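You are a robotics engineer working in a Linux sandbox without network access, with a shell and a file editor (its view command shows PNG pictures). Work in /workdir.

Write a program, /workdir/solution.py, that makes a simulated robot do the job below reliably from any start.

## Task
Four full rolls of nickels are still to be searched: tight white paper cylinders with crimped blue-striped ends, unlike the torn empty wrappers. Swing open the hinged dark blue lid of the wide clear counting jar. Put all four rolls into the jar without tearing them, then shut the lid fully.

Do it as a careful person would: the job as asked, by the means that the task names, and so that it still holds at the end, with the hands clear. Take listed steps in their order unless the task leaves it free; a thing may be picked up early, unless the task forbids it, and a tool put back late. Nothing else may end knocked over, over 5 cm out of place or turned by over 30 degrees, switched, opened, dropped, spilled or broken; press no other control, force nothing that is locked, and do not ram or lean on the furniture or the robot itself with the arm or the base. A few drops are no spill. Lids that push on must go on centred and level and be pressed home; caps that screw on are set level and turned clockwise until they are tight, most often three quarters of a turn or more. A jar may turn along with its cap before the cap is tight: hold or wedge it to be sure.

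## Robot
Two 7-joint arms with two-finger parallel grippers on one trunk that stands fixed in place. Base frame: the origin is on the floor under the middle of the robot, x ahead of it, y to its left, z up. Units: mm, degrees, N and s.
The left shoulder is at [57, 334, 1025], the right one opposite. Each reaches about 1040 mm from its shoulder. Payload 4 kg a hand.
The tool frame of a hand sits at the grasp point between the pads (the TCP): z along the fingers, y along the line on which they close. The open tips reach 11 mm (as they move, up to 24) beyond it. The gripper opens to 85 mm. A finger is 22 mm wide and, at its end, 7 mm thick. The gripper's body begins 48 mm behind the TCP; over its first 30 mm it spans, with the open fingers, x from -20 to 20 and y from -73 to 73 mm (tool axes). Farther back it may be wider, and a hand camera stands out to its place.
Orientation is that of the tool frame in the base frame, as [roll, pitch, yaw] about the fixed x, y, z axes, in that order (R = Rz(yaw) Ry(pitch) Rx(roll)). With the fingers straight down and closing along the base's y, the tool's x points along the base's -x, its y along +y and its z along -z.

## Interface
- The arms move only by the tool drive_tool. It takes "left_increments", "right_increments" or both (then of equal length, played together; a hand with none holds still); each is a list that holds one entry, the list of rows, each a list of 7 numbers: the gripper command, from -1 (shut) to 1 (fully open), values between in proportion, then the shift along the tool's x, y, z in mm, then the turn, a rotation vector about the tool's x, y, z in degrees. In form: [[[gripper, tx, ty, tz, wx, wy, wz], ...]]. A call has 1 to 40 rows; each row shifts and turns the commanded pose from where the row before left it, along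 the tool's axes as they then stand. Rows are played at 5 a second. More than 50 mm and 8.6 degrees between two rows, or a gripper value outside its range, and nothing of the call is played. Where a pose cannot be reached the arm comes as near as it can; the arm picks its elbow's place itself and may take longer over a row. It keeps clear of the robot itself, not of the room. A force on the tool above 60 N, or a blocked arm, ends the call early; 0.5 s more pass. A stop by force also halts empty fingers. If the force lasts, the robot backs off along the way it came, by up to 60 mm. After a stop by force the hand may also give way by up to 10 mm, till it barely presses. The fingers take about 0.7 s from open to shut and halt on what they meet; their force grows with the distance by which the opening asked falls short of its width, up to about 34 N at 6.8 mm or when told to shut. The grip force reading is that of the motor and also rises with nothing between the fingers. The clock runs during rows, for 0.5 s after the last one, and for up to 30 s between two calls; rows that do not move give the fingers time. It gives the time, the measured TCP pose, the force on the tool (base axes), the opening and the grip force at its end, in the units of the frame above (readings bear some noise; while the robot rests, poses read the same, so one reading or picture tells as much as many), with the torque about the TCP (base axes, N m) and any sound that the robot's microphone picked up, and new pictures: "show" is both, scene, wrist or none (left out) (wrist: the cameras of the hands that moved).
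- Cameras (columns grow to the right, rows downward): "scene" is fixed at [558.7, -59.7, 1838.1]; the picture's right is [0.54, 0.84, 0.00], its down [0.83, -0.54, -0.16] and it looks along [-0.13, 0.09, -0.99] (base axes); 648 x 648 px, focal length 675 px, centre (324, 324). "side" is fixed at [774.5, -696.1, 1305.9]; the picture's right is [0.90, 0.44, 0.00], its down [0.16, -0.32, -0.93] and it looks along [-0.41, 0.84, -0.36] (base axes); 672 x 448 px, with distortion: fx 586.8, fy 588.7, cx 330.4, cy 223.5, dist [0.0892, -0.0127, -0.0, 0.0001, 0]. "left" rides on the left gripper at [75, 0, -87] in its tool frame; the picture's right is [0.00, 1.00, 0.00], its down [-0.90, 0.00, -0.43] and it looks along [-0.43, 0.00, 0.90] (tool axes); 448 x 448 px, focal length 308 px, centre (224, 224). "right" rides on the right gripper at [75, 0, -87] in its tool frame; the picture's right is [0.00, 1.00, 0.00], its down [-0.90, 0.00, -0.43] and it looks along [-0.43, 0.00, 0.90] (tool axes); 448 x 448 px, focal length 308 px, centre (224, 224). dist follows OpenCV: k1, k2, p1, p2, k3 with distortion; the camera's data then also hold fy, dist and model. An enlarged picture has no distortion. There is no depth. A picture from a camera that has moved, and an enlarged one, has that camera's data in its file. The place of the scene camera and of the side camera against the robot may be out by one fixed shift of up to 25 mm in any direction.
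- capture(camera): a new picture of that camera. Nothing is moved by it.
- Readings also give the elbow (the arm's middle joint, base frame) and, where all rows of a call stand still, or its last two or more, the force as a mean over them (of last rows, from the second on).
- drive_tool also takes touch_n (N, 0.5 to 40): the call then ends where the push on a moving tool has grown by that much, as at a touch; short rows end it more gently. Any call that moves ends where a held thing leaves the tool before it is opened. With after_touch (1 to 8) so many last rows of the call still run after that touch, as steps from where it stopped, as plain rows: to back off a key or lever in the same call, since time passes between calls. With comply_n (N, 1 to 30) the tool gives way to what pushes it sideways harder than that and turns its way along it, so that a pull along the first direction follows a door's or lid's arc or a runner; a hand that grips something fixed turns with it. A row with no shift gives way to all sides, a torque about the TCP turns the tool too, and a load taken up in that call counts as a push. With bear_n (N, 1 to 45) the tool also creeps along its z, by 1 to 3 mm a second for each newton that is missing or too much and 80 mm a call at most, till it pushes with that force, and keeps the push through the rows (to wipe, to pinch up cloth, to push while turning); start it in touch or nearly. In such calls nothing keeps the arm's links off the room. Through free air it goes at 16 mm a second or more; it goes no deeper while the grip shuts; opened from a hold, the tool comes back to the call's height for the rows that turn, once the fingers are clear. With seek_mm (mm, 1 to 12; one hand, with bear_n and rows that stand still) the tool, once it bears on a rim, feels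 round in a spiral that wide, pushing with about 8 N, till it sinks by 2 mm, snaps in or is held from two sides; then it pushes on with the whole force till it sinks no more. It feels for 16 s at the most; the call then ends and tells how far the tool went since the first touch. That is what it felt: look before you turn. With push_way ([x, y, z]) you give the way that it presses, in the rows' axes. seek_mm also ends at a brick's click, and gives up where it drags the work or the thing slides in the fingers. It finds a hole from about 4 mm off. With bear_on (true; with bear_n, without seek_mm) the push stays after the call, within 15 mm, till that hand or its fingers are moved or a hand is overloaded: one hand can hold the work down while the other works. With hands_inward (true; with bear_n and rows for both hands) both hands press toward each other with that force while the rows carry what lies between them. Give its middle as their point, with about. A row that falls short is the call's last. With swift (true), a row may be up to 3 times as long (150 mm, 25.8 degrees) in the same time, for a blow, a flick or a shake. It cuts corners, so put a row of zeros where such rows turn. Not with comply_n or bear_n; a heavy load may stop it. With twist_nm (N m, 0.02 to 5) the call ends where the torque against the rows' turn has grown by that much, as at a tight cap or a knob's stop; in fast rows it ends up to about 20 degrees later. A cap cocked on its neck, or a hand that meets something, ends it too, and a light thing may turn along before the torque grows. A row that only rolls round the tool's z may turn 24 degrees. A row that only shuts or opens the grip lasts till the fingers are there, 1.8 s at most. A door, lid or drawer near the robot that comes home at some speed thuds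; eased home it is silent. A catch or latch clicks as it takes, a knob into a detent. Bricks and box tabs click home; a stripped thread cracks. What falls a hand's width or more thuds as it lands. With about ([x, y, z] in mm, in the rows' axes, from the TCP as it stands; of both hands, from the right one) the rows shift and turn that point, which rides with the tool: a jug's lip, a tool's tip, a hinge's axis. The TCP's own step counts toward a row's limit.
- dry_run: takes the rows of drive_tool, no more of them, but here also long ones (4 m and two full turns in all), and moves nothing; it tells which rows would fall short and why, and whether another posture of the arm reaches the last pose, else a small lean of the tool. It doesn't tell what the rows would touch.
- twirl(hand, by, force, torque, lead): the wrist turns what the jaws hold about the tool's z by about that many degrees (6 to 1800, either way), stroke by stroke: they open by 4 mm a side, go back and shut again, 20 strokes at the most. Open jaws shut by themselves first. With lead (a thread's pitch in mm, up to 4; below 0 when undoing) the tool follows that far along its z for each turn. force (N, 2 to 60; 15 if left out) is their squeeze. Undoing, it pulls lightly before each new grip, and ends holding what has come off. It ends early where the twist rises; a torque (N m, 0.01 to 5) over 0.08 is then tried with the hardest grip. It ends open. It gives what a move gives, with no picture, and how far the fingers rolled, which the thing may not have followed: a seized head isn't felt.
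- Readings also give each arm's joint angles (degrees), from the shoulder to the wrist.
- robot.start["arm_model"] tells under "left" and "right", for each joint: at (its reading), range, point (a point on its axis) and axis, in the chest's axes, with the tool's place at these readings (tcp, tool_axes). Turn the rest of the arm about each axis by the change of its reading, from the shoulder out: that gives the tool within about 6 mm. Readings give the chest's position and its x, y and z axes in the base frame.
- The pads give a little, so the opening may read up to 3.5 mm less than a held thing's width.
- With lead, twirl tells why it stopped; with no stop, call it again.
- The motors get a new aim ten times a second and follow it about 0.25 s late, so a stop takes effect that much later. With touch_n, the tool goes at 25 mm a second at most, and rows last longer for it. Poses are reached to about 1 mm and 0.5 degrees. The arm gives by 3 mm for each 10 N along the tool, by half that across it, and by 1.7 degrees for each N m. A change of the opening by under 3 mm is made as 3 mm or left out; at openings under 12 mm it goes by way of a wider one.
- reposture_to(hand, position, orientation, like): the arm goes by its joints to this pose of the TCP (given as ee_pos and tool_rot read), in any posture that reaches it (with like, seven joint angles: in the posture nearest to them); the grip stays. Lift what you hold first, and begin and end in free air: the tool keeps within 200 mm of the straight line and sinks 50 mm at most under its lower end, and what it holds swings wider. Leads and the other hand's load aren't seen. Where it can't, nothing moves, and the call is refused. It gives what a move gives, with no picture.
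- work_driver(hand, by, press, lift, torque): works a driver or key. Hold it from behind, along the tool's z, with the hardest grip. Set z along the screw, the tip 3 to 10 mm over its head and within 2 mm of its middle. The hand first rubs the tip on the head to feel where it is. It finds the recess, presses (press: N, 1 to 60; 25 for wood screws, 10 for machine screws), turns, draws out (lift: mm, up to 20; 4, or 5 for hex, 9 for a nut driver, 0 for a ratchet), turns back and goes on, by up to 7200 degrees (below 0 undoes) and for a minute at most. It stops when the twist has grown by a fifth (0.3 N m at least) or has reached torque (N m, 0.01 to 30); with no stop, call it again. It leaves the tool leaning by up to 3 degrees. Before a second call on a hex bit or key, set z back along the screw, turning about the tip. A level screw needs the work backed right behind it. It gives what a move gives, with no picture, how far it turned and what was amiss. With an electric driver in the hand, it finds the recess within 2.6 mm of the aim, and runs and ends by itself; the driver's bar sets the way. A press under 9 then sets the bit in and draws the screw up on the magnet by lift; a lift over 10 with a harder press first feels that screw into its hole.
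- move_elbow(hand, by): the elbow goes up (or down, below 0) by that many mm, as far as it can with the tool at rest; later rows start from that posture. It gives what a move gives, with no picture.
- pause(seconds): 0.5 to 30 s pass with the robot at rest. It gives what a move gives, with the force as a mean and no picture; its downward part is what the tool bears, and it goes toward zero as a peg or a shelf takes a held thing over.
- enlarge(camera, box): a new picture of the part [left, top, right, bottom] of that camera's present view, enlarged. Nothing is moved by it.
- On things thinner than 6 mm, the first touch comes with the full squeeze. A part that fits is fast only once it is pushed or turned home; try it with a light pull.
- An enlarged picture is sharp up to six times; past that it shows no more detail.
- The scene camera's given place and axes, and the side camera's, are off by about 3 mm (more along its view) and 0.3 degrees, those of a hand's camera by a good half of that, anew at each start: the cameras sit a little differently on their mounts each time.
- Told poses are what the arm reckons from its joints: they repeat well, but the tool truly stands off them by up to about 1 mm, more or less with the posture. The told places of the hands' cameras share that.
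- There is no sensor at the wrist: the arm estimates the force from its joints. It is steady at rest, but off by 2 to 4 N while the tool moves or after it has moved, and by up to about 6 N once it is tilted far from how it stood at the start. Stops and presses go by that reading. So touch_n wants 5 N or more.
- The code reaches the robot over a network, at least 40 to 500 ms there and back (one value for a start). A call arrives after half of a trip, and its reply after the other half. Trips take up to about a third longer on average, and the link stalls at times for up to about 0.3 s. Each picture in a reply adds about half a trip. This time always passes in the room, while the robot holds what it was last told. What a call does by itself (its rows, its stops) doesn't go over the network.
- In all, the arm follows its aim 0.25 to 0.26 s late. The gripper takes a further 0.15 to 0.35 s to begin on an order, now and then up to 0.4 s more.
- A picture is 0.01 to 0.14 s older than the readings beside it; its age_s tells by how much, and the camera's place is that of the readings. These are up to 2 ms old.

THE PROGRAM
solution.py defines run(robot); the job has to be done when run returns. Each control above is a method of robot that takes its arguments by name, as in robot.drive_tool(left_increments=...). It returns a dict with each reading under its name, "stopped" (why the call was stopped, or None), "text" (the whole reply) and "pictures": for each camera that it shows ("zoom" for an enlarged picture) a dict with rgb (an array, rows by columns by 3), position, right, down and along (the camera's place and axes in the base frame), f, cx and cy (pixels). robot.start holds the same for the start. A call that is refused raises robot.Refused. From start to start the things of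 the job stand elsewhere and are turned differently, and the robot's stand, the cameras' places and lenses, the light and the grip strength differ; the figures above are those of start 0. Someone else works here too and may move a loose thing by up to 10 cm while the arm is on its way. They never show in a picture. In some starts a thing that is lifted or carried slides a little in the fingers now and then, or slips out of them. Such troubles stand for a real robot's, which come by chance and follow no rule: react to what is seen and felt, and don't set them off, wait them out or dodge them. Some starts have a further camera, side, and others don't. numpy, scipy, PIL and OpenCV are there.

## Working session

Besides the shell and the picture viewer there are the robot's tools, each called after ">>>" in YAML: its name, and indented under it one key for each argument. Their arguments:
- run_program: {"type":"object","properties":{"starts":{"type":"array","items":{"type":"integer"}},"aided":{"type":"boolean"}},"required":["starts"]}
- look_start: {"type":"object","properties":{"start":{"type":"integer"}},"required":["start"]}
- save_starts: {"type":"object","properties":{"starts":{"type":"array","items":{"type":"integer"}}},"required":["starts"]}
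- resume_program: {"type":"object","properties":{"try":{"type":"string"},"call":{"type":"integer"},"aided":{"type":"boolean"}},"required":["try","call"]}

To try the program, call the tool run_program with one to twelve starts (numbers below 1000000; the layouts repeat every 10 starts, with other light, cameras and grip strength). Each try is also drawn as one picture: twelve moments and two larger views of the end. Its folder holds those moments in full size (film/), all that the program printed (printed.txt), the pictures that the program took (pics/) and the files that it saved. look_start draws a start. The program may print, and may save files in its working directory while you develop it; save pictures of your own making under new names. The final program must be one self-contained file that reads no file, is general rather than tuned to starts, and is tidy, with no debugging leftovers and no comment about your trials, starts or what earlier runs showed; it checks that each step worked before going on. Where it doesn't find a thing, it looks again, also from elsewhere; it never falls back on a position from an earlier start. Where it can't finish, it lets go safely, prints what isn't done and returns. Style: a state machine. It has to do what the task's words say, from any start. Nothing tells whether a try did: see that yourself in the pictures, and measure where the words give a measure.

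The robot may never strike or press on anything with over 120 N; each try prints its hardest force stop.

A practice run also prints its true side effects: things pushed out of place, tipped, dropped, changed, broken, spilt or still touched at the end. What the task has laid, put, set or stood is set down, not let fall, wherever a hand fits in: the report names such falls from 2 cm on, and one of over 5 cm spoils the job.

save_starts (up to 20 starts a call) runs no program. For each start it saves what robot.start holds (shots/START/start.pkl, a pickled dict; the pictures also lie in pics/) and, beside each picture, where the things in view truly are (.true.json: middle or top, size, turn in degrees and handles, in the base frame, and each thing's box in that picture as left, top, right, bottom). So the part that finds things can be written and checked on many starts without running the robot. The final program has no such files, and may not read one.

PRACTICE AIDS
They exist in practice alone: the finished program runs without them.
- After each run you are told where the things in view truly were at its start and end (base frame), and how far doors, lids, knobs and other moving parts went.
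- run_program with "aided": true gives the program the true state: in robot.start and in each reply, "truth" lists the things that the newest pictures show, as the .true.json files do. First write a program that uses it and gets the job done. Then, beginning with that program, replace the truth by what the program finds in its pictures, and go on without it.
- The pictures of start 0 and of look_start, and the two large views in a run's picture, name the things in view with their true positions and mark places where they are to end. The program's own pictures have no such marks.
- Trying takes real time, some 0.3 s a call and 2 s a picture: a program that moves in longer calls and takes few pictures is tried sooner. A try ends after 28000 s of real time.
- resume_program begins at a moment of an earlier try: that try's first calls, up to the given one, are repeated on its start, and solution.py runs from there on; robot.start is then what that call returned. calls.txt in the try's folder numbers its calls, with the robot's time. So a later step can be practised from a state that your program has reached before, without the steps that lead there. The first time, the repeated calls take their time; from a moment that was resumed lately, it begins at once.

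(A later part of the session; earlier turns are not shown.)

```bash
cd /workdir; wc -l src/*.py; cat src/e_job.py
```

```text
  251 src/a_geometry.py
  374 src/b_planning.py
   90 src/c_jar.py
  101 src/c_rolls.py
  106 src/c_view.py
  109 src/d_hand.py
  457 src/e_job.py
   54 src/z_log.py
   17 src/z_swingdbg.py
   55 src/z_truth.py
 1614 total
# ---------------------------------------------------------------- the job

class Job:
    """The state machine. Each state is a method that returns the next one."""

    def __init__(self, robot):
        self.robot = robot
        self.hands = [Hand(robot, name) for name in ("right", "left")]
        self.hand = self.hands[0]
        self.offsets = {"scene": np.zeros(3)}
        self.overview = None       # the scene picture in which the jar was first found
        self.table = None
        self.jar = None
        self.rolls = []            # rolls believed to be outside the jar
        self.inside = []           # rolls last seen standing in it
        self.count = 0             # rolls seen in it or let go in it
        self.searched = False      # no roll has gone astray since the last search
        self.spots = []            # bare places on which a roll can stand
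        self.roll = None           # the roll that is being fetched
        self.doubted = None        # where the last check before a touch failed
        self.way_out = None        # the pose to draw back to if the present step fails
        self.empty_places = []
        self.failed_grasps = []
        self.failed_slots = []
        self.swings = 0
        self.setbacks = 0

    def run(self):
        state = self.get_ready
        for _ in range(MOST_STATES):
            try:
                state = state()
            except (Setback, self.robot.Refused) as setback:
                print(f"{state.__name__}: {setback}")
                self.setbacks += 1
                state = self.recover
            if state is None or self.setbacks > MOST_SETBACKS:
                break
        self.withdraw()
        self.report()

    # ------------------------------------------------------------ moving

    def obstacles(self, but=None):
        things = [] if self.jar is None else [self.jar]
        return [thing.distance for thing in things + self.rolls if thing is not but]

    def above(self, height):
        return lambda points: points[..., 2] - height

    def travel(self, hand, pose, opening=None):
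        """Bring a hand to a pose in free air; the other hand makes room first."""
        if hand is not self.hand:
            self.park()
            self.hand = hand
        floor = placed(hand.surface, [hand.pose, pose])[..., 2].min() - 20.0
        floor = floor - 40.0 if self.table is None else min(floor, self.table + 50.0)
        route = plan_route(hand, hand.pose, pose, hand.surface, self.obstacles() + [self.above(floor)])
        if route is None:
            raise Setback(f"no free way for the {hand.name} hand")
        hand.insist(hand.take(route, 40.0 if hand.held is None else 30.0, 7.0, opening))
        hand.settle(pose)

    def park(self):
        """Take the working hand out of the way and out of the scene camera's view."""
        hand = self.hand
        if hand.misses(hand.rest):
            try:
                self.travel(hand, hand.rest)
            except Setback:
                hand.unwind()

    def draw_back(self):
        """Leave the step that failed by the way the hand came, and note a roll that has slipped."""
        hand = self.hand
        if hand.held is not None and not hand.holds:
            below = standing_roll(np.r_[hand.carried().middle[:2], self.table])
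            self.rolls = merged(self.rolls, self.outside([below]))
            self.searched = False
            hand.release(RELEASE_OPENING)
        if hand.held is None and hand.opening < RELEASE_OPENING:
            hand.grip(RELEASE_OPENING)
        if self.way_out is not None:
            hand.move(self.way_out, step=10.0)
        self.way_out = None

    def withdraw(self):
        """Set down whatever is still held and take the hands clear."""
        for step in (self.draw_back, self.stand_up, self.lower_and_release, self.park):
            try:
                if self.hand.held is not None or step in (self.draw_back, self.park):
                    step()
            except (Setback, self.robot.Refused) as setback:
                print(f"{step.__name__}: {setback}")

    def lower_and_release(self):
        hand = self.hand
        start, drop = hand.pose, hand.carried().surface()[:, 2].min() - self.table
        hand.move(shifted(start, -(drop + 5.0) * UP), step=5.0, touch_n=6.0)
        hand.release(RELEASE_OPENING)
        hand.move(start)

    def report(self):
        shut = self.jar is not None and self.jar.lid < LID_AJAR
        if self.jar is None:
            print("Not done: the jar was not found.")
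        elif self.count >= ROLL_COUNT and shut:
            print("Done: all four rolls are in the jar and its lid is shut.")
        else:
            print(f"Not done: {self.count} of {ROLL_COUNT} rolls are known to be in the jar,"
                  f" and its lid is {'shut' if shut else 'not shut'}.")

    # ------------------------------------------------------------ looking

    def capture(self, camera):
        return View(self.robot.capture(camera=camera)["pictures"][camera], self.offsets[camera])

    def close_up(self, camera, view, place, radius):
        """An enlarged picture of the part of a camera's view around a place."""
        half = min(radius * view.scale(place), view.size.min() / 2)
        middle = np.clip(view.pixels(place), half, view.size - half)
        box = np.r_[middle - half, middle + half].round().astype(int).tolist()
        return View(self.robot.enlarge(camera=camera, box=box)["pictures"]["zoom"], self.offsets[camera])

    def hand_view(self, place=None, radius=None):
        """A picture from the working hand, or a close-up, with the hand itself blanked out."""
        view = self.capture(self.hand.name)
        if place is not None:
            view = self.close_up(self.hand.name, view, place, radius)
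        self.hand.hide_in(view)
        return view

    def look_at(self, place, distance):
        """Bring the handiest camera over a place. Tells whether one could get there."""
        hands = self.hands if self.hand.held is None else [self.hand]
        options = [(cost + 1.5 * (hand is not self.hand), hand, pose)
                   for hand in hands for cost, pose in plan_looks(hand, place, distance)]
        for _, hand, pose in sorted(options, key=lambda option: option[0])[:40]:
            if clearance(hand.surface, pose, self.obstacles() + [self.above(place[2])]) > 25.0:
                self.travel(hand, pose)
                return True
        return False

    def places_in_reach(self, height):
        """A coarse grid over the table in front of the robot, from its middle outward."""
        middle = np.r_[self.hand.trunk[:2], height] + 620.0 * AHEAD
        grid = level_grid(middle, 360.0, 180.0).reshape(-1, 3)
        return sorted(grid[abs(grid[:, 0] - middle[0]) < 200], key=lambda place: apart(place, middle))

    def outside(self, rolls):
        return [roll for roll in rolls if apart(roll.middle, self.jar.foot) > JAR_RADIUS]

    def checked(self, passed, place):
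        """Whether to go on after a check. A failed one is heeded once: a look from above then decides."""
        again = self.doubted is not None and apart(self.doubted, place) < 5.0
        self.doubted = None if passed or again else place
        return passed or again

    def jar_in_place(self):
        """Check, just before touching the jar, that it has not been moved."""
        seen, contrasts = fit_jar(self.hand_view(), self.jar, shift=3.0, turn=0.0)
        passed = agreement(np.hstack(contrasts)) > 0.33 and apart(seen.foot, self.jar.foot) < 6.0
        if passed:
            self.jar = replace(self.jar, foot=(seen.foot + self.jar.foot) / 2)
        return self.checked(passed, self.jar.foot)

    def sight_roll(self, view, radius):
        """Update the rolls around the one being fetched, and return it if it is there."""
        seen = self.outside(search_rolls(view, np.r_[self.roll.middle[:2], self.table], radius))
        others = [roll for roll in self.rolls if roll is not self.roll]
        self.rolls = merged(seen, others)
        new = [roll for roll in seen if all(apart(roll.middle, other.middle) > 15.0 for other in others)]
        return min(new, key=lambda roll: apart(roll.middle, self.roll.middle), default=None)

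    # ------------------------------------------------------------ choosing

    def choose_swing(self):
        """The easiest way to swing the lid; after one that failed, the next one."""
        options = plan_swings(self.hands, self.jar, self.obstacles(but=self.jar) + [self.above(self.table)])
        if not options:
            raise Setback("neither hand can swing the lid")
        return options[min(3 * self.swings, len(options) - 1)][1]

    def deposit_costs(self):
        return {(hand, held): plan_deposit(hand, held, self.jar, self.inside, self.failed_slots)[0]
                for hand in self.hands for held in END_GRIPS}

    def standing_spots(self, roll, deposit_costs):
        """Free spots for a roll, each with the cost of getting it there and on into the jar."""
        obstacles, options = self.obstacles(but=roll), []
        for spot in sorted(self.spots, key=lambda spot: apart(spot, roll.middle)):
            if (all(apart(spot, other) > 45.0 for other, _ in options)
                    and min(distance(spot + ROLL_RADIUS * UP) for distance in obstacles) > 45.0):
                onward = min(cost + plan_grasp(hand, held, standing_roll(spot), obstacles, self.table).cost
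                             for (hand, held), cost in deposit_costs.items())
                options.append((spot, onward + apart(spot, roll.middle) / 200))
        return sorted(options, key=lambda option: option[1])

    def choose_grasp(self, roll):
        """The best grasp on a roll with which it can also be put where it has to go."""
        obstacles, deposit_costs = self.obstacles(but=roll), self.deposit_costs()
        grasps = []
        for hand, (rank, held) in itertools.product(self.hands, enumerate(END_GRIPS + SIDE_GRIPS)):
            if roll.stands or held in SIDE_GRIPS:
                grasp = plan_grasp(hand, held, roll, obstacles, self.table, self.failed_grasps)
                grasps.append(replace(grasp, cost=grasp.cost + 0.1 * rank + 0.7 * (hand is not self.hand)))
        cost, best = min(((grasp.cost + deposit_costs.get((grasp.arm, grasp.held), np.inf), grasp)
                          for grasp in grasps), key=lambda option: option[0])
        if cost > RESTAND_COST:
            spots = self.standing_spots(roll, deposit_costs)
            for grasp in sorted(grasps, key=lambda grasp: grasp.cost):
                if spots and grasp.cost + RESTAND_COST + spots[0][1] < cost:
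                    rest = RESTAND_COST + plan_standing(grasp.arm, grasp.held, spots, obstacles, self.table)[0]
                    if grasp.cost + rest < cost:
                        cost, best = grasp.cost + rest, grasp
        if np.isinf(cost):
            raise Setback("neither hand can take the roll to the jar")
        return best

    # ------------------------------------------------------------ states

    def get_ready(self):
        """Calibrate each hand's camera on its own fingers, and clear the view of the table."""
        for hand in self.hands:
            self.offsets[hand.name] = np.zeros(3)
            self.offsets[hand.name] = camera_offset(self.capture(hand.name), hand.pose, hand.width)
        for hand in self.hands:
            hand.unwind()
        return self.find_jar

    def find_jar(self):
        tables = self.hand.trunk[2] + TABLE_LEVELS if self.table is None else [self.table]
        self.park()
        self.overview = self.capture("scene")
        jar = search_jar(self.overview, tables)
        for place in self.places_in_reach(max(tables) + JAR_HEIGHT):
            if jar is None and self.look_at(place, 320.0):
                self.overview = None
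                jar = search_jar(self.hand_view(), tables)
        if jar is None:
            raise Setback("the jar is nowhere to be seen")
        if self.jar is not None and not jar.is_open:
            self.swings += self.jar.is_open
        self.jar = jar
        return self.inspect_jar

    def inspect_jar(self):
        """Measure the jar from above, and see how its lid stands and what is in it."""
        if not self.look_at(self.jar.rim, 320.0):
            raise Setback("no camera gets over the jar")
        first = self.table is None
        jar = search_jar(self.hand_view(), self.jar.foot[2] + np.array([-20, 20] if first else [0]))
        if jar is None:
            self.setbacks += 1
            return self.find_jar if self.hand.held is None else self.stand_up
        if apart(jar.foot, self.jar.foot) > 40.0:
            self.jar = jar
            return self.inspect_jar
        view = self.hand_view(jar.rim, 150.0)
        if first:
            jar = fit_jar(view, jar, rise=4.0)[0]
            self.table = jar.foot[2]
            if self.overview is not None:
                self.offsets["scene"] = self.overview.axes @ (jar.foot - self.jar.foot)
        swung = fit_jar(view, jar, swing=4.0)[0]
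        self.jar = swung if abs(swung.lid - jar.lid) > LID_AJAR else fit_jar(view, jar)[0]
        self.rolls = self.outside(self.rolls)
        if self.jar.is_open:
            seen = standing_rolls(view, self.jar.foot + JAR_FLOOR * UP, JAR_BORE)
            self.inside = [roll for roll in seen if apart(roll.middle, self.jar.foot) < JAR_BORE]
            self.count = max(self.count, len(self.inside))
        return self.decide

    def decide(self):
        if self.hand.held is not None:
            return self.put_in_jar if self.jar.is_open else self.stand_up
        if len(self.inside) >= ROLL_COUNT:
            self.rolls = []
        elif not self.searched and len(self.inside) + len(self.rolls) < ROLL_COUNT:
            return self.find_rolls
        if self.rolls:
            return self.inspect_roll if self.jar.is_open else self.open_lid
        if self.jar.is_open:
            return self.shut_lid
        return self.open_lid if self.jar.lid > LID_AJAR else None

    def find_rolls(self):
        """Search the table with the scene camera and then, if that is not enough, with a hand's."""
        def add(view, place):
            found = [roll for roll in self.outside(search_rolls(view, place, 135.0))
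                     if sum(apart(roll.middle, empty) < 15.0 for empty in self.empty_places) < 2]
            self.rolls = merged(self.rolls, found)

        self.park()
        scene, self.rolls = self.capture("scene"), []
        for place in self.places_in_reach(self.table):
            if len(self.inside) + len(self.rolls) < ROLL_COUNT and scene.shows(place, -100.0):
                add(self.close_up("scene", scene, place + 40 * UP, 145.0), place)
        for place in self.places_in_reach(self.table):
            if self.count + len(self.rolls) < ROLL_COUNT and self.look_at(place, 400.0):
                add(self.hand_view(place + 40 * UP, 135.0), place)
        self.spots += bare_spots(scene, self.jar, self.rolls)
        self.searched = True
        return self.decide

    def open_lid(self):
        swing = self.choose_swing()
        hand = swing.arm
        self.travel(hand, swing.at_tab(self.jar)[0], TAB_OPENING)
        if not self.jar_in_place():
            return self.inspect_jar
        self.swings += 1
        _, self.way_out, under = entry = swing.at_tab(self.jar)
        hand.go(entry[1], step=10.0)
        hand.insist(hand.move(under, step=5.0, touch_n=8.0))
        hand.settle(under)
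        self.jar = replace(self.jar, lid=LID_OPEN)
        self.swing_lid(*swing.rising(self.jar))
        hand.grip(GRASP_OPENINGS[0])
        hand.go(swing.at_edge(self.jar)[0])
        return self.confirm_swing(self.jar.lid)

    def shut_lid(self):
        swing = self.choose_swing()
        hand = swing.arm
        self.travel(hand, swing.at_edge(self.jar)[0], GRASP_OPENINGS[0])
        if not self.jar_in_place():
            return self.inspect_jar
        self.swings += 1
        self.way_out, astride = swing.at_edge(self.jar)
        hand.go(astride, step=10.0)
        poses, openings = swing.falling(self.jar)
        hand.grip(openings[0])
        self.swing_lid(poses, openings)
        self.jar = replace(self.jar, lid=0.0)
        clear, beside, under = swing.at_tab(self.jar)
        hand.go(under, step=1.5)
        hand.go(beside, clear)
        return self.confirm_swing(self.jar.lid)

    def swing_lid(self, poses, openings):
        hand = self.hand
        ran = hand.follow(poses, openings)
        self.way_out = None if ran else backed_off(hand.pose, 60.0)
        hand.insist(ran)

    def confirm_swing(self, wanted):
        """Look whether the lid stands as it should now."""
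        state = self.inspect_jar()
        if abs(self.jar.lid - wanted) <= (LID_OPEN - 95.0 if wanted else LID_AJAR):
            self.swings = 0
            return state
        raise Setback(f"the lid stands at {self.jar.lid:.0f} degrees")

    def inspect_roll(self):
        """Look from above at the next roll: a standing one first, and the nearest to the jar."""
        self.roll = min(self.rolls, key=lambda roll: (
            sum(apart(pose, roll.middle) < 40 for pose in self.failed_grasps) // 2,
            not roll.stands, apart(roll.middle, self.jar.foot)))
        place = self.roll.middle
        if not self.look_at(self.roll.top, 290.0):
            self.failed_grasps.append(np.r_[place, 0, 0, 0])
            raise Setback("no camera gets over the roll")
        self.roll = self.sight_roll(self.hand_view(place, 125.0), 120.0)
        if self.roll is None:
            self.empty_places.append(place)
            self.searched = False
            return self.decide
        return self.take_roll if apart(self.roll.middle, place) < 50.0 else self.inspect_roll

    def take_roll(self):
        roll = self.roll
        self.failed_grasps.append(np.r_[roll.middle, 0, 0, 0])
        grasp = self.choose_grasp(roll)
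        hand, self.failed_grasps[-1] = grasp.arm, grasp.pose
        self.travel(hand, backed_off(grasp.pose, HOVER), grasp.opening)
        seen = self.sight_roll(self.hand_view(roll.middle, 80.0), 70.0)
        passed = seen is not None and apart(seen.middle, roll.middle) < 8.0 and abs(seen.axis @ roll.axis) > 0.98
        if not self.checked(passed, roll.middle):
            self.failed_grasps.pop()
            self.rolls = merged(self.rolls, [roll] if seen is None else [])
            return self.inspect_roll
        roll = seen if passed else roll
        self.rolls = merged([roll], self.rolls)
        poses = grasp_poses(grasp.held, roll)
        pose, self.way_out = poses[pose_gaps(poses, grasp.pose).argmin()], hand.pose
        hand.go(backed_off(pose, 50.0 if roll.stands else 35.0))
        if hand.move(pose, step=5.0, touch_n=8.0):
            hand.settle(pose)
        hand.insist(not hand.misses(pose))
        hand.grip(HOLD_OPENING)
        if not hand.holds:
            hand.grip(grasp.opening)
            raise Setback(f"the fingers did not shut on a roll")
        hand.held = grasp.held
        self.rolls.remove(roll)
        self.failed_grasps.pop()
        if roll.stands:
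            self.spots.append(np.r_[roll.middle[:2], self.table])
        hand.go(shifted(pose, 25.0 * UP), step=8.0)
        self.way_out = None
        return self.put_in_jar

    def stand_up(self):
        """Stand the held roll on a bare spot, from which it can be taken by its end."""
        hand = self.hand
        spots = self.standing_spots(hand.carried(), self.deposit_costs())
        _, pose = plan_standing(hand, hand.held, [(spot, min(cost, 50.0)) for spot, cost in spots],
                                self.obstacles(), self.table)
        if pose is None:
            raise Setback("there is no spot for the roll")
        self.travel(hand, shifted(pose, 30.0 * UP))
        self.way_out = backed_off(hand.pose, HOVER)
        hand.go(shifted(pose, 12.0 * UP))
        hand.move(shifted(pose, -10.0 * UP), step=1.5, touch_n=6.0)
        self.roll = standing_roll(np.r_[hand.carried().middle[:2], self.table])
        self.rolls.append(self.roll)
        hand.release(GRASP_OPENINGS[0])
        hand.go(backed_off(hand.pose, HOVER))
        self.way_out = None
        return self.inspect_roll if self.jar.is_open else self.inspect_jar

    def put_in_jar(self):
        hand = self.hand
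        if hand.held not in END_GRIPS:
            return self.stand_up
        _, pose = plan_deposit(hand, hand.held, self.jar, self.inside, self.failed_slots)
        if pose is None:
            return self.stand_up
        foot = self.jar.foot
        self.travel(hand, shifted(pose, 130.0 * UP))
        if not self.jar_in_place():
            return self.inspect_jar
        pose = shifted(pose, self.jar.foot - foot)
        self.way_out = shifted(pose, 130.0 * UP)
        hand.settle(self.way_out)
        hand.move(pose, step=5.0, touch_n=7.0)
        if hand.holds and hand.misses(pose, 22.0):
            self.failed_slots.append(hand.carried().middle)
            raise Setback("the roll met something on its way into the jar")
        self.count += 1
        hand.release(RELEASE_OPENING)
        hand.go(shifted(hand.pose, 70.0 * UP), step=12.0)
        self.way_out, self.failed_slots, self.searched = None, [], False
        return self.inspect_jar

    def recover(self):
        self.draw_back()
        if len(self.offsets) <= len(self.hands):
            return self.get_ready
        if self.hand.held is None:
            self.park()
        return self.find_jar if self.table is None else self.inspect_jar


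def run(robot):
    Job(robot).run()
```

```bash
cd /workdir; cat src/c_rolls.py src/c_view.py src/z_log.py data.py
```

```text
# ---------------------------------------------------------------- finding the rolls

def stripes(view, arcs, angles):
    """The strength and the purity of a crimp's stripes along arcs with points five degrees apart."""
    values = view.sample(view.green, arcs)
    ripple = np.nan_to_num(values[..., 2:-2] - (values[..., :-4] + values[..., 4:]) / 2) / 2
    strength = 2 * abs(np.mean(ripple * np.exp(1j * STRIPE_COUNT * np.radians(angles[2:-2])), -1))
    return strength, strength / np.sqrt(2 * np.mean(ripple ** 2, -1) + 1e-4)


def standing_rolls(view, ground, radius):
    """Rolls that stand around this place, told from coins by the ring of stripes on their end."""
    grid = level_grid(ground + ROLL_LENGTH * UP, radius + 12, 0.5)
    offsets = level_grid(np.zeros(3), 12, 0.5)
    flat = view.sample(view.green, grid)
    flat = np.nan_to_num(flat - cv2.GaussianBlur(flat, (0, 0), 3))
    ring = np.exp(-((length(offsets) - CRIMP_RADIUS) / 0.9) ** 2)
    kernels = [ring * wave(STRIPE_COUNT * heading_of(offsets)) / ring.sum() for wave in (sin, cos)]
    response = np.hypot(*(cv2.filter2D(flat, -1, kernel) for kernel in kernels))
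    angles = np.arange(-10.0, 370.0, 5.0)
    crimp = CRIMP_RADIUS * direction(angles)
    rolls = []
    for index in peaks(response, 36, 0.01, 16):
        top = refine(lambda tops, _: stripes(view, tops[:, None] + crimp, angles)[0],
                     grid[index], [0.4, 0.4, 0.0], rounds=3)
        if stripes(view, top + crimp, angles)[1] > 0.74:
            rolls.append(standing_roll(top - ROLL_LENGTH * UP))
    return rolls


def lying_contrasts(view, rolls, gap):
    """For rows of (middle, heading): the contrasts along a lying roll's sides, and its ends' stripes."""
    middles, axes = rolls[:, None, :3], direction(rolls[:, None, 3])
    sideways = unit(np.cross(axes, view.place - middles))
    spine = middles + np.linspace(-0.42, 0.42, 14)[:, None] * ROLL_LENGTH * axes
    sides = [view.contrasts(view.blue, spine + ROLL_RADIUS * outward, axes, outward, gap)
             for outward in (sideways, -sideways)]
    angles = np.arange(-60.0, 60.0, 5.0)
    arc = ROLL_RADIUS * (cos(angles)[:, None] * np.cross(sideways, axes) + sin(angles)[:, None] * sideways)
    along = (ROLL_LENGTH / 2 - np.array([1.2, 3.0, 4.8]))[:, None] * axes
    bands = np.array([middles - along, middles + along])
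    return np.hstack(sides), *stripes(view, bands[..., None, :] + arc[:, None], angles)


def lying_rolls(view, ground, radius):
    """Rolls that lie around this place: straight white bars with stripes at both ends."""
    grid = level_grid(ground + (ROLL_RADIUS + 1.5) * UP, radius + 40, 2.0)
    offsets = level_grid(np.zeros(3), 40, 2.0)
    flat = np.nan_to_num(view.sample(view.blue, grid), nan=np.median(view.blue))
    headings, responses = np.arange(0.0, 180.0, 10.0), []
    for heading in headings:
        along, across = offsets @ direction(heading), offsets @ direction(heading + 90)
        boxes = [(abs(along) < 36) & (abs(across - place) < half) for place, half in ((0, 9), (17, 4), (-17, 4))]
        body, left, right = (cv2.filter2D(flat, -1, box / box.sum()) for box in boxes)
        responses.append(body - (left + right) / 2 - abs(left - right) / 4)

    def score(tries, width):
        sides, strength, _ = lying_contrasts(view, tries, max(4.0 * width, 0.8))
        return evidence(sides, 0.1) + evidence(np.hstack(strength), 0.08)

    rolls = []
    for index in peaks(np.max(responses, 0), 7, 0.1, 14):
        heading = headings[np.argmax([response[index] for response in responses])]
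        spread = [[*5 * direction(heading), 0], [*2 * direction(heading + 90), 0], [0, 0, 0, 4]]
        best = refine(score, np.r_[grid[index], heading], spread)
        sides, strength, purity = lying_contrasts(view, best[None], 1.5)
        if (np.mean(sides > 0.1) > 0.7 and strength.mean(-1).min() > 0.07
                and np.median(purity, -1).min() > 0.55):
            rolls.append(Roll(best[:3], direction(best[3])))
    return rolls


def merged(rolls, others):
    """These rolls, and such of the others as are not one of them seen again."""
    rolls = list(rolls)
    for other in others:
        if all(apart(other.middle, roll.middle) > 1.8 * ROLL_RADIUS for roll in rolls):
            rolls.append(other)
    return rolls


def search_rolls(view, ground, radius):
    """The rolls around a place. Seen at a slant, a standing one is not taken for a lying one too."""
    standing = standing_rolls(view, ground, radius)
    shadows = [view.on_level(view.pixels(roll.middle), ground[2] + ROLL_RADIUS) for roll in standing]
    return merged(standing, [roll for roll in lying_rolls(view, ground, radius)
                             if all(roll.distance(shadow) > 0 for shadow in shadows)])


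def bare_spots(view, jar, rolls):
    """Places between the jar and the rolls where the table shows nothing that would upset a roll."""
    corners = np.vstack([jar.foot + JAR_MOUTH[0]] + [roll.surface() for roll in rolls])
    sides = ConvexHull(corners[:, :2]).equations
    grid = level_grid(jar.foot, 600.0, 20.0).reshape(-1, 3)
    grid = grid[(grid[:, :2] @ sides[:, :2].T + sides[:, 2]).max(1) < -ROLL_RADIUS]
    patch = level_grid(np.zeros(3), 24.0, 3.0).reshape(-1, 3)
    colours = view.sample(view.logs, grid[:, None] + patch[length(patch) < 25])
    tints = view.sample(view.coolness, grid)
    return list(grid[(np.ptp(colours, axis=1).max(1) < 0.4) & (abs(tints - np.nanmedian(tints)) < 0.4)])

# ---------------------------------------------------------------- pictures

class View:
    """A picture with its camera, which truly sits `offset` (in its own axes) off its told place."""

    def __init__(self, picture, offset=(0.0, 0.0, 0.0)):
        rgb = np.asarray(picture["rgb"], np.float32)
        self.axes = np.array([picture["right"], picture["down"], picture["along"]], float)
        self.place = np.array(picture["position"], float) + np.asarray(offset) @ self.axes
        self.focal = picture["f"]
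        self.centre = np.array([picture["cx"], picture["cy"]], float)
        self.size = np.array(rgb.shape[1::-1])
        self.logs = np.log(cv2.GaussianBlur(rgb, (0, 0), 0.8) + 8.0)
        red, self.green, self.blue = cv2.split(self.logs)
        self.coolness = np.minimum((self.green + self.blue) / 2, 2 * self.blue - self.green + 0.2) - red

    def pixels(self, points):
        seen = (points - self.place) @ self.axes.T
        return self.centre + self.focal * seen[..., :2] / np.maximum(seen[..., 2:], 1.0)

    def scale(self, point):
        """Pixels to the millimetre at a place."""
        return self.focal / max((point - self.place) @ self.axes[2], 1.0)

    def on_level(self, pixels, height):
        rays = (np.asarray(pixels) - self.centre) / self.focal @ self.axes[:2] + self.axes[2]
        return self.place + rays * (height - self.place[2]) / np.minimum(rays[..., 2:], -1e-3)

    def shows(self, point, margin):
        return np.all(abs(self.pixels(point) - self.size / 2) < self.size / 2 - margin * self.scale(point))

    def hide(self, points):
        """Blank out the colour where a thing with these points on it covers the picture."""
        ahead = points[(points - self.place) @ self.axes[2] > 25]
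        cv2.fillConvexPoly(self.coolness, cv2.convexHull(self.pixels(ahead).astype(np.int32)), np.nan)

    def sample(self, image, points):
        """An image's values at these places; NaN outside the picture."""
        pixels = (self.pixels(points) - 0.5).astype(np.float32).reshape(-1, points.shape[-2], 2)
        values = cv2.remap(image, pixels, None, cv2.INTER_LINEAR, borderValue=[np.nan] * 4)
        return values.reshape(points.shape[:-1] + image.shape[2:])

    def contrasts(self, image, points, tangents, outward, gap):
        """By how much an image is higher just inside than just outside the edges at these points."""
        normals = unit(np.cross(tangents, points - self.place))
        normals *= gap * np.sign(dot(normals, outward))[..., None]
        return self.sample(image, points - normals) - self.sample(image, points + normals)


def refine(score, guess, spread, rounds=12):
    """Climb a score by a random search that narrows; the score is told how wide it still is."""
    random = np.random.default_rng(0)
    moves = np.diag(spread) if np.ndim(spread) == 1 else np.array(spread, float)
    for width in np.geomspace(1.0, 0.05, rounds):
        tries = guess + random.normal(size=(200, len(moves))) @ moves
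        best = tries[np.argsort(-score(tries, width))[:25]]
        guess, moves = best.mean(0), (best - guess) / np.sqrt(len(best))
    return guess


def evidence(contrasts, noise):
    """The mean of many contrasts, of which none counts for much alone."""
    return np.arcsinh(np.nan_to_num(contrasts) / noise).mean(-1)


def agreement(contrasts):
    """1 where all the edges in view are as expected, about 0 where they are there by chance."""
    return np.nansum(np.clip(contrasts / 0.08, -1, 1)) / max(np.isfinite(contrasts).sum(), contrasts.size / 3)


def peaks(image, separation, least, count):
    """The indices of an image's highest local maxima, the highest first."""
    found = np.argwhere((image == ndimage.maximum_filter(image, 2 * separation + 1)) & (image > least))
    return [tuple(index) for index in sorted(found, key=lambda index: -image[tuple(index)])[:count]]


def level_grid(middle, radius, spacing):
    steps = np.arange(-radius, radius + 0.1, spacing)
    x, y = np.meshgrid(steps, steps, indexing="ij")
    return middle + np.stack([x, y, 0 * x], -1)


def edges(*lines):
    """Points, tangents and outward directions along lines given as (start, end, outward, count)."""
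    rows = [(point, unit(np.subtract(end, start, dtype=float)), outward)
            for start, end, outward, count in lines for point in np.linspace(start, end, count)]
    return np.array(rows, float).transpose(1, 0, 2)


def camera_offset(view, pose, opening):
    """How far a hand's camera sits off its told place, going by where it sees the pads' edges."""
    tip, pad = finger_reach(opening) + 0.6, opening / 2
    half = edges(((-10.5, pad, tip - 30), (-10.5, pad, tip - 6), AHEAD, 14),
                 ((-6, pad, tip), (6, pad, tip), UP, 12),
                 ((10, pad + 1.5, tip - 1.6), (10, pad + 5, tip - 1.6), UP, 10),
                 ((11, pad + 1.5, tip - 33), (11, pad + 1.5, tip - 6), AHEAD, 10),
                 ((11, pad + 6.8, tip - 33), (11, pad + 6.8, tip - 6), AHEAD, 8))
    points, tangents, outward = np.hstack([half, half * [1, -1, 1]]) @ axes_of(pose).T

    def score(offsets, width):
        seen = pose[:3] + points - (offsets @ view.axes)[:, None]
        contrasts = view.contrasts(view.logs, seen, tangents, outward, max(2.5 * width, 0.45))
        return evidence(length(contrasts), 0.15) - (length(offsets) / 30) ** 2

    return refine(score, np.zeros(3), [2.5, 2.5, 4.0])



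import pickle,builtins,inspect,time
LOG=open('log.txt','w',buffering=1)
np.set_printoptions(suppress=True,precision=1,linewidth=200)
def print(*a,**k):
    builtins.print(*a,file=LOG,**k)
    if not str(a[0]).startswith((' ','>')): builtins.print(str(a[0])[:110])
class Proxy:
    def __init__(s, r): s.r=r; s.start=r.start; s.Refused=r.Refused; s.n=0; s.truth=[]; s.clock=0; s.seen={}
    def __getattr__(s, k):
        f=getattr(s.r,k)
        def g(**a):
            r=f(**a); s.n+=1; s.clock=r.get('clock',s.clock)
            for p in r.get('pictures',{}).values(): p['truth']=r.get('truth'); p['call']=s.n; s.truth=r.get('truth') or []
            if 'heard' in r['text']: print('   HEARD', s.n, r['text'][r['text'].find('heard'):][:60].split('\n')[0])
            if r.get('stopped'): print('   STOP', s.n, r['stopped'])
            if 'out of reach' in r['text']: print('   REACH', s.n)
            return r
        return g
_V=View
class View(_V):
    def __init__(s,p,offset=(0,0,0)):
        super().__init__(p,offset)
        h=JOB.hand
        pickle.dump(dict(p,rgb=cv2.imencode('.png',np.asarray(p['rgb'])[...,::-1])[1],offset=np.array(offset),tag=JOB.tag,hand=h.name,pose=h.pose,width=h.width,held=None if h.held is None else (h.held.middle,h.held.axis)),open('view_%03d_%s.pkl'%(p['call'],JOB.tag),'wb'))
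def tr(n): return [t for t in JOB.robot.truth if t['name']==n]
def logged(name):
    f=getattr(Job,name)
    def g(self,*a):
        self.tag=name; t0=time.process_time()
        print('>',name,self.robot.n,round(self.robot.clock),self.hand.name[0])
        r=f(self,*a)
        if name=='inspect_jar' and self.jar is not None:
            j=self.jar; J=tr('counting jar')
            print('   jar',j.foot,round(j.heading,1),round(j.lid,1),'in',len(self.inside),self.count,*(['err',j.foot+65*UP-J[0]['centre'],'tilt',J[0]['tilt'],[t['tilt'] for t in tr('nickel roll') if apart(t['centre'],j.foot)<55]] if J else []))
        if name in('find_rolls','inspect_roll'): print('   rolls',[(r.middle.round().tolist()[:2],'S' if r.stands else 'L') for r in self.rolls])
        if time.process_time()-t0>8: print('   cpu',round(time.process_time()-t0))
        return r
    g.__name__=name; setattr(Job,name,g)
for n in 'get_ready find_jar inspect_jar find_rolls open_lid shut_lid inspect_roll take_roll stand_up put_in_jar recover withdraw'.split(): logged(n)
_c=Job.checked
def checked(self,passed,place):
    r=_c(self,passed,place)
    if not passed: print('   CHECK failed',place,'goes on' if r else '')
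    return r
Job.checked=checked
_g=Job.choose_grasp
def choose_grasp(self,roll):
    g=_g(self,roll); print('   grasp',g.arm.name,(END_GRIPS+SIDE_GRIPS).index(g.held),g.pose,g.opening,round(g.cost,1)); return g
Job.choose_grasp=choose_grasp
def run(robot):
    global JOB
    JOB=Job(Proxy(robot)); JOB.run()
import pickle,glob,time,sys,os
exec(''.join(open(f).read() for f in sorted(glob.glob('/workdir/src/[a-c]_*.py'),key=lambda f:(f.split('/')[-1][0],'view' not in f,f))))
np.set_printoptions(suppress=True,precision=1,linewidth=200)
_off={}
def offset(s,h):
    if (s,h) not in _off:
        st=pickle.load(open(f'/workdir/shots/{s}/start.pkl','rb'))
        ax=Rotation.from_euler('xyz',st[h+'_tool_rot'],degrees=True).as_matrix()
        _off[s,h]=camera_offset(View(st['pictures'][h]),pose_of(np.array(st[h+'_ee_pos']),ax),st[h+'_grip_width'])
    return _off[s,h]
def load(f,cal=True):
    d=pickle.load(open(f,'rb')); d['rgb']=cv2.imdecode(d['rgb'],1)[...,::-1].copy()
    s=int(f.split('/')[-2].split('start')[1]); scene=d['position'][2]>1500
    v=View(d,d['offset'] if 'offset' in d else offset(s,d['hand']) if cal and not scene else np.zeros(3))
    v.rgb=d['rgb'].astype(np.float32); v.d=d; v.start=s; v.truth=d.get('truth') or []; v.name=f.split('/')[-2][:3]+'s'+str(s)+'_'+f.split('view_')[1][:3]
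    v.zoom=d['f']>312 if not scene else d['f']>950; v.scene=scene
    return v
def views(tag,runs='*',zoom=None,scene=None,cal=True):
    for f in sorted(glob.glob(f'/workdir/runs/{runs}/view_*_{tag}.pkl')):
        v=load(f,cal)
        if (zoom is None or v.zoom==zoom) and (scene is None or v.scene==scene): yield v
def tr(v,n): return [t for t in v.truth if t['name']==n]
def true_jar(v):
    J,L=tr(v,'counting jar'),tr(v,'counting jar lid')
    if J and L: return Jar(np.array(J[0]['centre'])-65*UP,wrap(J[0]['yaw']-90.),L[0]['now'])
def true_rolls(v):
    out=[]
    for t in tr(v,'nickel roll'):
        c=np.array(t['centre'],float)
        E=[np.array(e['centre'])-c for e in tr(v,'crimped wrapper end') if abs(length(np.array(e['centre'])-c)-32.5)<2]
        if t['tilt']<4 or t['tilt']>176: a=UP
        elif abs(t['tilt']-90)<4: a=direction(t['yaw']+90.) if not E or abs(unit(E[0])@direction(t['yaw']+90.))>.99 else unit(E[0]*[1,1,0])
        else: a=unit(E[0]) if E else UP
        out.append(Roll(c,a))
    return out
def sheet(ims,names,cols,size=400,out='/workdir/v/z.png'):
    rows=(len(ims)+cols-1)//cols; m=np.zeros((rows*size,cols*size,3),np.uint8)
    for k,(i,n) in enumerate(zip(ims,names)):
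        i=np.clip(np.nan_to_num(i),0,255).astype(np.uint8)
        if i.ndim==2: i=np.dstack([i]*3)
        s=size/max(i.shape[:2]); i=cv2.resize(i,None,fx=s,fy=s,interpolation=cv2.INTER_AREA if s<1 else cv2.INTER_CUBIC)[:size,:size]
        y,x=k//cols*size,k%cols*size; m[y:y+i.shape[0],x:x+i.shape[1]]=i[...,::-1]
        cv2.putText(m,str(n),(x+3,y+14),0,.5,(0,255,0),1)
    cv2.imwrite(out,m)
```

```bash
cd /workdir; cat src/a_geometry.py src/d_hand.py src/c_jar.py
```

```text
"""Open the counting jar, stand the four nickel rolls in it and shut it again.

The job is a state machine (class Job). Things are found coarsely with the
fixed cameras and measured with a hand's camera just before they are touched.
The lid is swung with its tab caught loosely between the fingers. The hand is
wider than the jar, so each roll goes in upright, held by its upper end; a roll
that lies down is first stood up on the table.

Units are mm and degrees, in the base frame. A pose is six numbers: the TCP's
place, the lean of the hand (the wrist's tilt toward x and toward y) and its
spin (the heading of the hand's camera).
"""
import itertools
from dataclasses import dataclass, replace

import cv2
import numpy as np
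from scipy import ndimage
from scipy.spatial import ConvexHull
from scipy.spatial.transform import Rotation

ROLL_COUNT = 4
ROLL_RADIUS = 11.5
ROLL_LENGTH = 79.0
CRIMP_RADIUS = 10.3
STRIPE_COUNT = 18

JAR_RADIUS = 55.0
JAR_BORE = 52.0
JAR_HEIGHT = 130.0
JAR_FLOOR = 4.0

# The lid is measured from its hinge: along the lid, across it, and up from it.
HINGE_OFFSET = 58.5
HINGE_HEIGHT = 133.0
LID_RADIUS = 57.0
LID_UNDERSIDE = -3.0
LID_TOP = 9.0
LID_OPEN = 110.0
LID_AJAR = 4.0
TAB_END = 128.5
TAB_HALF_WIDTH = 14.0
TAB_UNDERSIDE = 3.5
TAB_TOP = 8.5

FULL_OPENING = 85.0
GRASP_OPENINGS = (50.0, 35.0)
TAB_OPENING = 38.0
HOLD_OPENING = 15.0
RELEASE_OPENING = 28.0
END_DEPTH = 14.5
SLOT_OFFSET = 23.0
HOVER = 95.0

TABLE_LEVELS = np.arange(-450.0, -100.0, 75.0)  # heights to try, from the chest
RESTAND_COST = 12.0  # what standing a roll up and taking it anew counts for in planning
MOST_SETBACKS = 14
MOST_STATES = 200

# A hand's camera in the tool's axes, and a line of sight that passes well clear of the fingers.
CAMERA_PLACE = np.array([75.0, 0.0, -87.0])
CAMERA_SIGHT = np.array([-0.14, 0.0, 0.99])
AHEAD = np.array([1.0, 0.0, 0.0])
UP = np.array([0.0, 0.0, 1.0])


# ---------------------------------------------------------------- geometry

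def length(vectors):
    return np.linalg.norm(vectors, axis=-1)


def unit(vectors):
    return vectors / np.maximum(length(vectors), 1e-9)[..., None]


def dot(first, second):
    return np.sum(first * second, axis=-1)


def sin(degrees):
    return np.sin(np.radians(degrees))


def cos(degrees):
    return np.cos(np.radians(degrees))


def wrap(degrees):
    return (degrees + 180.0) % 360.0 - 180.0


def direction(heading):
    """The level unit vector, or vectors, with this heading."""
    return np.stack([cos(heading), sin(heading), np.zeros_like(heading, float)], -1)


def heading_of(vector):
    return np.degrees(np.arctan2(vector[..., 1], vector[..., 0]))


def apart(first, second):
    """The level distance between places."""
    return length(np.asarray(first)[..., :2] - np.asarray(second)[..., :2])


def axes_of(poses):
    """The tool's axes, as matrix columns, at a pose or at each of many."""
    poses = np.asarray(poses, float)
    flat = poses.reshape(-1, 6)
    x = direction(flat[:, 5])
    z = np.broadcast_to(-UP, x.shape)
    lean = Rotation.from_rotvec(np.c_[-flat[:, 4], flat[:, 3], 0 * flat[:, 3]], degrees=True)
    axes = lean.as_matrix() @ np.stack([x, np.cross(z, x), z], -1)
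    return axes.reshape(poses.shape[:-1] + (3, 3))


def pose_of(place, axes):
    back = -axes[:, 2]
    lean = unit(back[:2]) * np.degrees(np.arccos(np.clip(back[2], -1, 1)))
    upright = Rotation.from_rotvec([lean[1], -lean[0], 0], degrees=True).apply(axes[:, 0].copy())
    return np.r_[place, lean, heading_of(upright)]


def shifted(poses, shift):
    moved = np.array(poses, float)
    moved[..., :3] += shift
    return moved


def backed_off(poses, distance):
    return shifted(poses, -distance * axes_of(poses)[..., 2])


def pose_gaps(poses, pose):
    """How unlike a pose each of these is, in millimetres plus degrees."""
    return (length(poses[:, :3] - pose[:3]) + length(poses[:, 3:5] - pose[3:5])
            + abs(wrap(poses[:, 5] - pose[5])))


def unwound(poses):
    """The same poses without jumps of a whole turn in their spin."""
    poses = np.array(poses, float)
    poses[:, 5] = np.unwrap(poses[:, 5], period=360.0)
    return poses


def in_steps(waypoints, step, turn, eased=False):
    """Poses along straight legs, at most `step` mm and `turn` degrees apart."""
    poses = [np.asarray(waypoints[0], float)]
    for first, second in zip(waypoints[:-1], waypoints[1:]):
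        leg = np.asarray(second) - first
        size = max(length(leg[:3]) / step, (length(leg[3:5]) + abs(leg[5])) / turn)
        if size < 1e-3:
            continue
        shares = np.ones(int(np.ceil(size)))
        if eased:
            shares = np.r_[0.2, 0.6, shares[1:], 0.6, 0.2] if size > 1 else np.array([0.6, 0.4])
        poses.extend(first + np.outer(np.cumsum(shares) / shares.sum(), leg))
    return np.array(poses)


def box_distance(*excesses):
    """Signed distance to a box or cylinder, from the excess over each half size."""
    outside = np.sqrt(sum(np.maximum(excess, 0) ** 2 for excess in excesses))
    return outside + np.minimum(np.maximum.reduce(excesses), 0)


@dataclass(eq=False)
class Jar:
    foot: np.ndarray
    heading: float
    lid: float

    @property
    def is_open(self):
        return self.lid > 95.0

    @property
    def front(self):
        """The level direction from the hinge to the shut lid's tab."""
        return direction(self.heading)

    @property
    def across(self):
        return direction(self.heading + 90.0)

    @property
    def rim(self):
        return self.foot + JAR_HEIGHT * UP

    @property
    def hinge(self):
        return self.foot - HINGE_OFFSET * self.front + HINGE_HEIGHT * UP

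    def swung(self, angle):
        """Rows: along, across and up from a lid that stands at this angle."""
        return np.array([cos(angle) * self.front + sin(angle) * UP, self.across,
                         cos(angle) * UP - sin(angle) * self.front])

    def on_lid(self, points):
        return self.hinge + np.asarray(points) @ self.swung(self.lid)

    def wall_distance(self, points):
        radius = apart(points, self.foot)
        return box_distance(np.maximum(radius - JAR_RADIUS, JAR_BORE - radius),
                            points[..., 2] - self.rim[2])

    def lid_distance(self, points):
        along, across, up = np.moveaxis((points - self.hinge) @ self.swung(self.lid).T, -1, 0)
        middle = along - HINGE_OFFSET
        disc = box_distance(np.hypot(middle, across) - LID_RADIUS, abs(up - 3.5) - 6.5)
        tab = box_distance(abs(middle - 3.5) - 66.5, abs(across) - 16.0, abs(up - 4.0) - 6.0)
        counter = box_distance(abs(middle) - 6.0, abs(across) - 14.0, abs(up + 8.0) - 10.0)
        return np.minimum.reduce([disc, tab, counter])

    def distance(self, points):
        body = box_distance(apart(points, self.foot) - JAR_RADIUS, points[..., 2] - self.rim[2])
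        return np.minimum(body, self.lid_distance(points))


@dataclass(eq=False)
class Roll:
    middle: np.ndarray
    axis: np.ndarray

    @property
    def stands(self):
        return abs(self.axis[2]) > 0.7

    @property
    def top(self):
        return self.middle + UP * (ROLL_LENGTH / 2 if self.stands else ROLL_RADIUS)

    def distance(self, points):
        offset = points - self.middle
        along = offset @ self.axis
        radius = np.sqrt(np.maximum(dot(offset, offset) - along ** 2, 0))
        return box_distance(radius - ROLL_RADIUS, abs(along) - ROLL_LENGTH / 2)

    def surface(self):
        rings = Rotation.align_vectors(self.axis, UP)[0].apply(
            ROLL_RADIUS * direction(np.arange(0.0, 360.0, 45.0)))
        spine = np.outer(np.linspace(-0.5, 0.5, 6) * ROLL_LENGTH, self.axis)
        return (self.middle + spine[:, None] + rings).reshape(-1, 3)


def standing_roll(foot):
    return Roll(np.asarray(foot, float) + UP * ROLL_LENGTH / 2, UP)


# ---------------------------------------------------------------- driving a hand

class Setback(Exception):
    """A step did not work; the message says what was seen or felt."""


class Hand(Arm):
    """An arm with its gripper: what it reads and how it is moved."""

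    def __init__(self, robot, name):
        super().__init__(name, robot.start)
        self.robot = robot
        self.opening = FULL_OPENING
        self.held = None
        self.read(robot.start)

    def read(self, reply):
        axes = Rotation.from_euler("xyz", reply[f"{self.name}_tool_rot"], degrees=True).as_matrix()
        self.pose = pose_of(np.array(reply[f"{self.name}_ee_pos"]), axes)
        self.width = reply[f"{self.name}_grip_width"]
        self.force = np.array(reply[f"{self.name}_ft_force"])
        self.stopped = reply.get("stopped")

    @property
    def holds(self):
        return self.opening == HOLD_OPENING and abs(self.width - 2 * ROLL_RADIUS) < 4.5

    @property
    def surface(self):
        points = hand_surface(max(self.opening, self.width))
        return points if self.held is None else np.vstack([points, self.held.surface()])

    def hide_in(self, view):
        """Blank out the fingers, and what they hold, in a picture of this hand's camera."""
        points = hand_surface(self.width)
        points = points[(points[:, 2] > -75) & (abs(points[:, 0]) < 21)]
        for side in (-1, 1):
            view.hide(placed(points[side * points[:, 1] > 0], self.pose))
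        if self.held is not None:
            view.hide(self.carried().surface())

    def carried(self):
        """The held roll in the base frame."""
        axes = axes_of(self.pose)
        return Roll(self.pose[:3] + axes @ self.held.middle, axes @ self.held.axis)

    def misses(self, pose, slack=4.0):
        turn = Rotation.from_matrix(axes_of(self.pose).T @ axes_of(pose)).magnitude()
        return length(self.pose[:3] - pose[:3]) > slack or np.degrees(turn) > slack

    def follow(self, poses, openings=None, **options):
        """Drive through these poses, one to a row. Tells whether it ran to the end."""
        openings = np.broadcast_to(self.opening if openings is None else openings, len(poses))
        poses = np.vstack([self.pose, poses])
        axes = axes_of(poses)
        inverse = np.swapaxes(axes[:-1], 1, 2)
        rows = np.c_[np.clip(2 * openings / FULL_OPENING - 1, -1, 1),
                     (inverse @ np.diff(poses[:, :3], axis=0)[..., None])[..., 0],
                     Rotation.from_matrix(inverse @ axes[1:]).as_rotvec(degrees=True)]
        for first in range(0, len(rows), 40):
            self.opening = float(openings[:first + 40][-1])
            increments = {f"{self.name}_increments": [rows[first:first + 40].tolist()]}
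            self.read(self.robot.drive_tool(**increments, **options))
            if self.stopped or self.misses(poses[1:first + 41][-1], 12.0):
                return False
        return True

    def move(self, *waypoints, step=20.0, turn=5.0, opening=None, **options):
        return self.take(unwound([self.pose, *waypoints]), step, turn, opening, **options)

    def take(self, route, step, turn, opening=None, **options):
        poses = in_steps(route, step, turn, eased=True)
        return self.follow(np.vstack([poses[1:], poses[-1]]), opening, **options)

    def insist(self, ran):
        """Make sure that a move ran to its end and that the hand still has what it held."""
        if self.held is not None and not self.holds:
            raise Setback(f"the roll slipped out of the {self.name} hand")
        if not ran:
            raise Setback(f"the {self.name} hand fell short: {self.stopped or 'out of reach'}")

    def go(self, *waypoints, **options):
        """Move through free air, and end exactly at the last pose."""
        self.insist(self.move(*waypoints, **options))
        self.settle(waypoints[-1])

    def settle(self, pose):
        """Take out what is left between the hand and this nearby pose."""
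        if self.misses(pose, 0.7):
            self.move(pose)
        self.insist(not self.misses(pose))

    def grip(self, opening):
        self.follow([self.pose] * 2, opening)

    def release(self, opening):
        self.grip(opening)
        self.held = None

    def unwind(self):
        """Rise, then go to the rest pose by the joints, ending with the elbow up."""
        self.move(shifted(self.pose, UP * max(self.rest[2] - self.pose[2], 0)))
        orientation = Rotation.from_matrix(axes_of(self.rest)).as_euler("xyz", degrees=True)
        self.read(self.robot.reposture_to(hand=self.name, position=self.rest[:3].tolist(),
                                          orientation=orientation.tolist(),
                                          like=self.joints(self.rest)[1].tolist()))
        self.insist(not self.misses(self.rest))



# ---------------------------------------------------------------- finding the jar

def circle(radius, headings, middle):
    """Points, tangents and outward directions on a level circle."""
    return np.array([middle + radius * direction(headings), direction(headings + 90), direction(headings)])


def rectangle(along, half_length, half_width, up):
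    """The edges of a patch on the lid; the four points toward the hinge come last."""
    near, far, inset = along - half_length, along + half_length, half_width - 2
    return edges(((near + 2, -half_width, up), (far - 2, -half_width, up), (0, -1, 0), 3),
                 ((near + 2, half_width, up), (far - 2, half_width, up), (0, 1, 0), 3),
                 ((far, -inset, up), (far, inset, up), (1, 0, 0), 4),
                 ((near, -inset, up), (near, inset, up), (-1, 0, 0), 4))


LID_DISC = circle(LID_RADIUS, np.r_[20.0:160.0:8.0, -20.0:-160.0:-8.0], np.array([HINGE_OFFSET, 0, LID_TOP]))
LID_TAB = rectangle(TAB_END - 7, 7, TAB_HALF_WIDTH, TAB_TOP)[:, :-4]
LID_OUTLINE = np.hstack([LID_DISC, LID_TAB])
LID_THICKNESS = np.repeat([LID_TOP - LID_UNDERSIDE, TAB_TOP - TAB_UNDERSIDE],
                          [LID_DISC.shape[1], LID_TAB.shape[1]])
LID_DISPLAY = rectangle(HINGE_OFFSET + 28, 8, 23, LID_TOP + 0.5)
LID_BUTTON = rectangle(HINGE_OFFSET - 30, 6, 11, LID_TOP + 3)
JAR_MOUTH = circle(JAR_BORE, np.arange(0.0, 360.0, 7.5), JAR_HEIGHT * UP)
JAR_BOTTOM = circle(JAR_BORE, np.arange(0.0, 360.0, 15.0), JAR_FLOOR * UP)


def jar_contrasts(view, jars, gap):
    """For rows of (foot, heading, lid): the contrasts along the lid's outline and along finer details.

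    The blue lid is cooler in colour than what is around it or set into it,
    and the open jar's rim and bottom are a little cooler than its wall.
    """
    feet, front, angle = jars[:, None, :3], direction(jars[:, 3]), jars[:, 4:]
    axes = np.stack([cos(angle) * front + sin(angle) * UP, np.cross(UP, front),
                     cos(angle) * UP - sin(angle) * front], 1)
    hinges, normal = feet + HINGE_HEIGHT * UP - HINGE_OFFSET * front[:, None], axes[:, 2:]
    points, tangents, outward = LID_OUTLINE[:, None] @ axes
    to_camera = view.place - hinges - points
    underside = (dot(to_camera, normal) > 0) == (dot(to_camera, outward) > 0)
    points = hinges + points - (underside * LID_THICKNESS)[..., None] * normal
    outline = view.contrasts(view.coolness, points, tangents, outward, gap)
    if angle.mean() < LID_OPEN / 2:
        points, tangents, outward = np.hstack([LID_DISPLAY, LID_BUTTON])[:, None] @ axes
        return outline, -view.contrasts(view.coolness, hinges + points, tangents, outward, gap)
    mouth, bottom = (view.contrasts(view.coolness, feet + points, tangents, outward, gap)
                     for points, tangents, outward in (JAR_MOUTH, JAR_BOTTOM))
    return outline, 3.0 * np.hstack([-mouth, bottom])


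def jar_scores(view, jars, gap):
    outline, details = jar_contrasts(view, jars, gap)
    return evidence(outline, 0.06) + 0.6 * evidence(details, 0.06)


def fit_jar(view, jar, shift=4.0, turn=3.0, rise=0.0, swing=0.0):
    """The jar near this guess that suits the picture best, with its contrasts."""
    middle = jar.on_lid((HINGE_OFFSET, 0, 0))
    sight, finest = middle - view.place, 1.3 / view.scale(middle)
    spread = np.diag([shift, shift, 0.0, turn, swing])
    spread[2, :3] = rise * sight / sight[2]
    best = refine(lambda jars, width: jar_scores(view, jars, max(1.2 * shift * width, finest)),
                  np.r_[jar.foot, jar.heading, jar.lid], spread)
    return Jar(best[:3], best[3], best[4]), jar_contrasts(view, best[None], max(finest, 1.5))


def search_jar(view, tables):
    """The jar, open or shut, anywhere in a picture, on a table of about one of these heights."""
    scale = view.scale(view.on_level(view.size / 2, np.mean(tables) + JAR_HEIGHT))
    filled = ndimage.grey_closing(np.fmax(view.coolness, -0.7), int(24 * scale))
    blobs = ndimage.gaussian_filter(filled, 22 * scale, mode="constant", cval=-0.5)
    shifts = np.arange(-32.0, 33.0, 8.0)
    x, y, heading, table = np.array(list(itertools.product(shifts, shifts, range(0, 360, 12), tables))).T
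    guesses = []
    for index, lid in itertools.product(peaks(blobs, int(25 * scale), -0.6, 5), (0.0, LID_OPEN)):
        height = table + HINGE_HEIGHT + HINGE_OFFSET * sin(lid)
        middles = view.on_level(index[::-1], height[:, None])
        feet = middles + np.c_[x, y, table - height] + HINGE_OFFSET * (1 - cos(lid)) * direction(heading)
        scores = jar_scores(view, np.c_[feet, heading, np.full(len(feet), lid)], 6.0)
        for sector in range(6):
            best = np.argmax(np.where(heading // 60 == sector, scores, -np.inf))
            guesses.append((scores[best], Jar(feet[best], heading[best], lid)))
    found, quality = None, 0.5
    for _, guess in sorted(guesses, key=lambda guess: -guess[0])[:10]:
        jar, contrasts = fit_jar(view, guess, 6.0, 7.0, np.ptp(tables) / len(tables) / 2)
        if min(map(agreement, contrasts)) > quality:
            found, quality = jar, min(map(agreement, contrasts))
    return found
```

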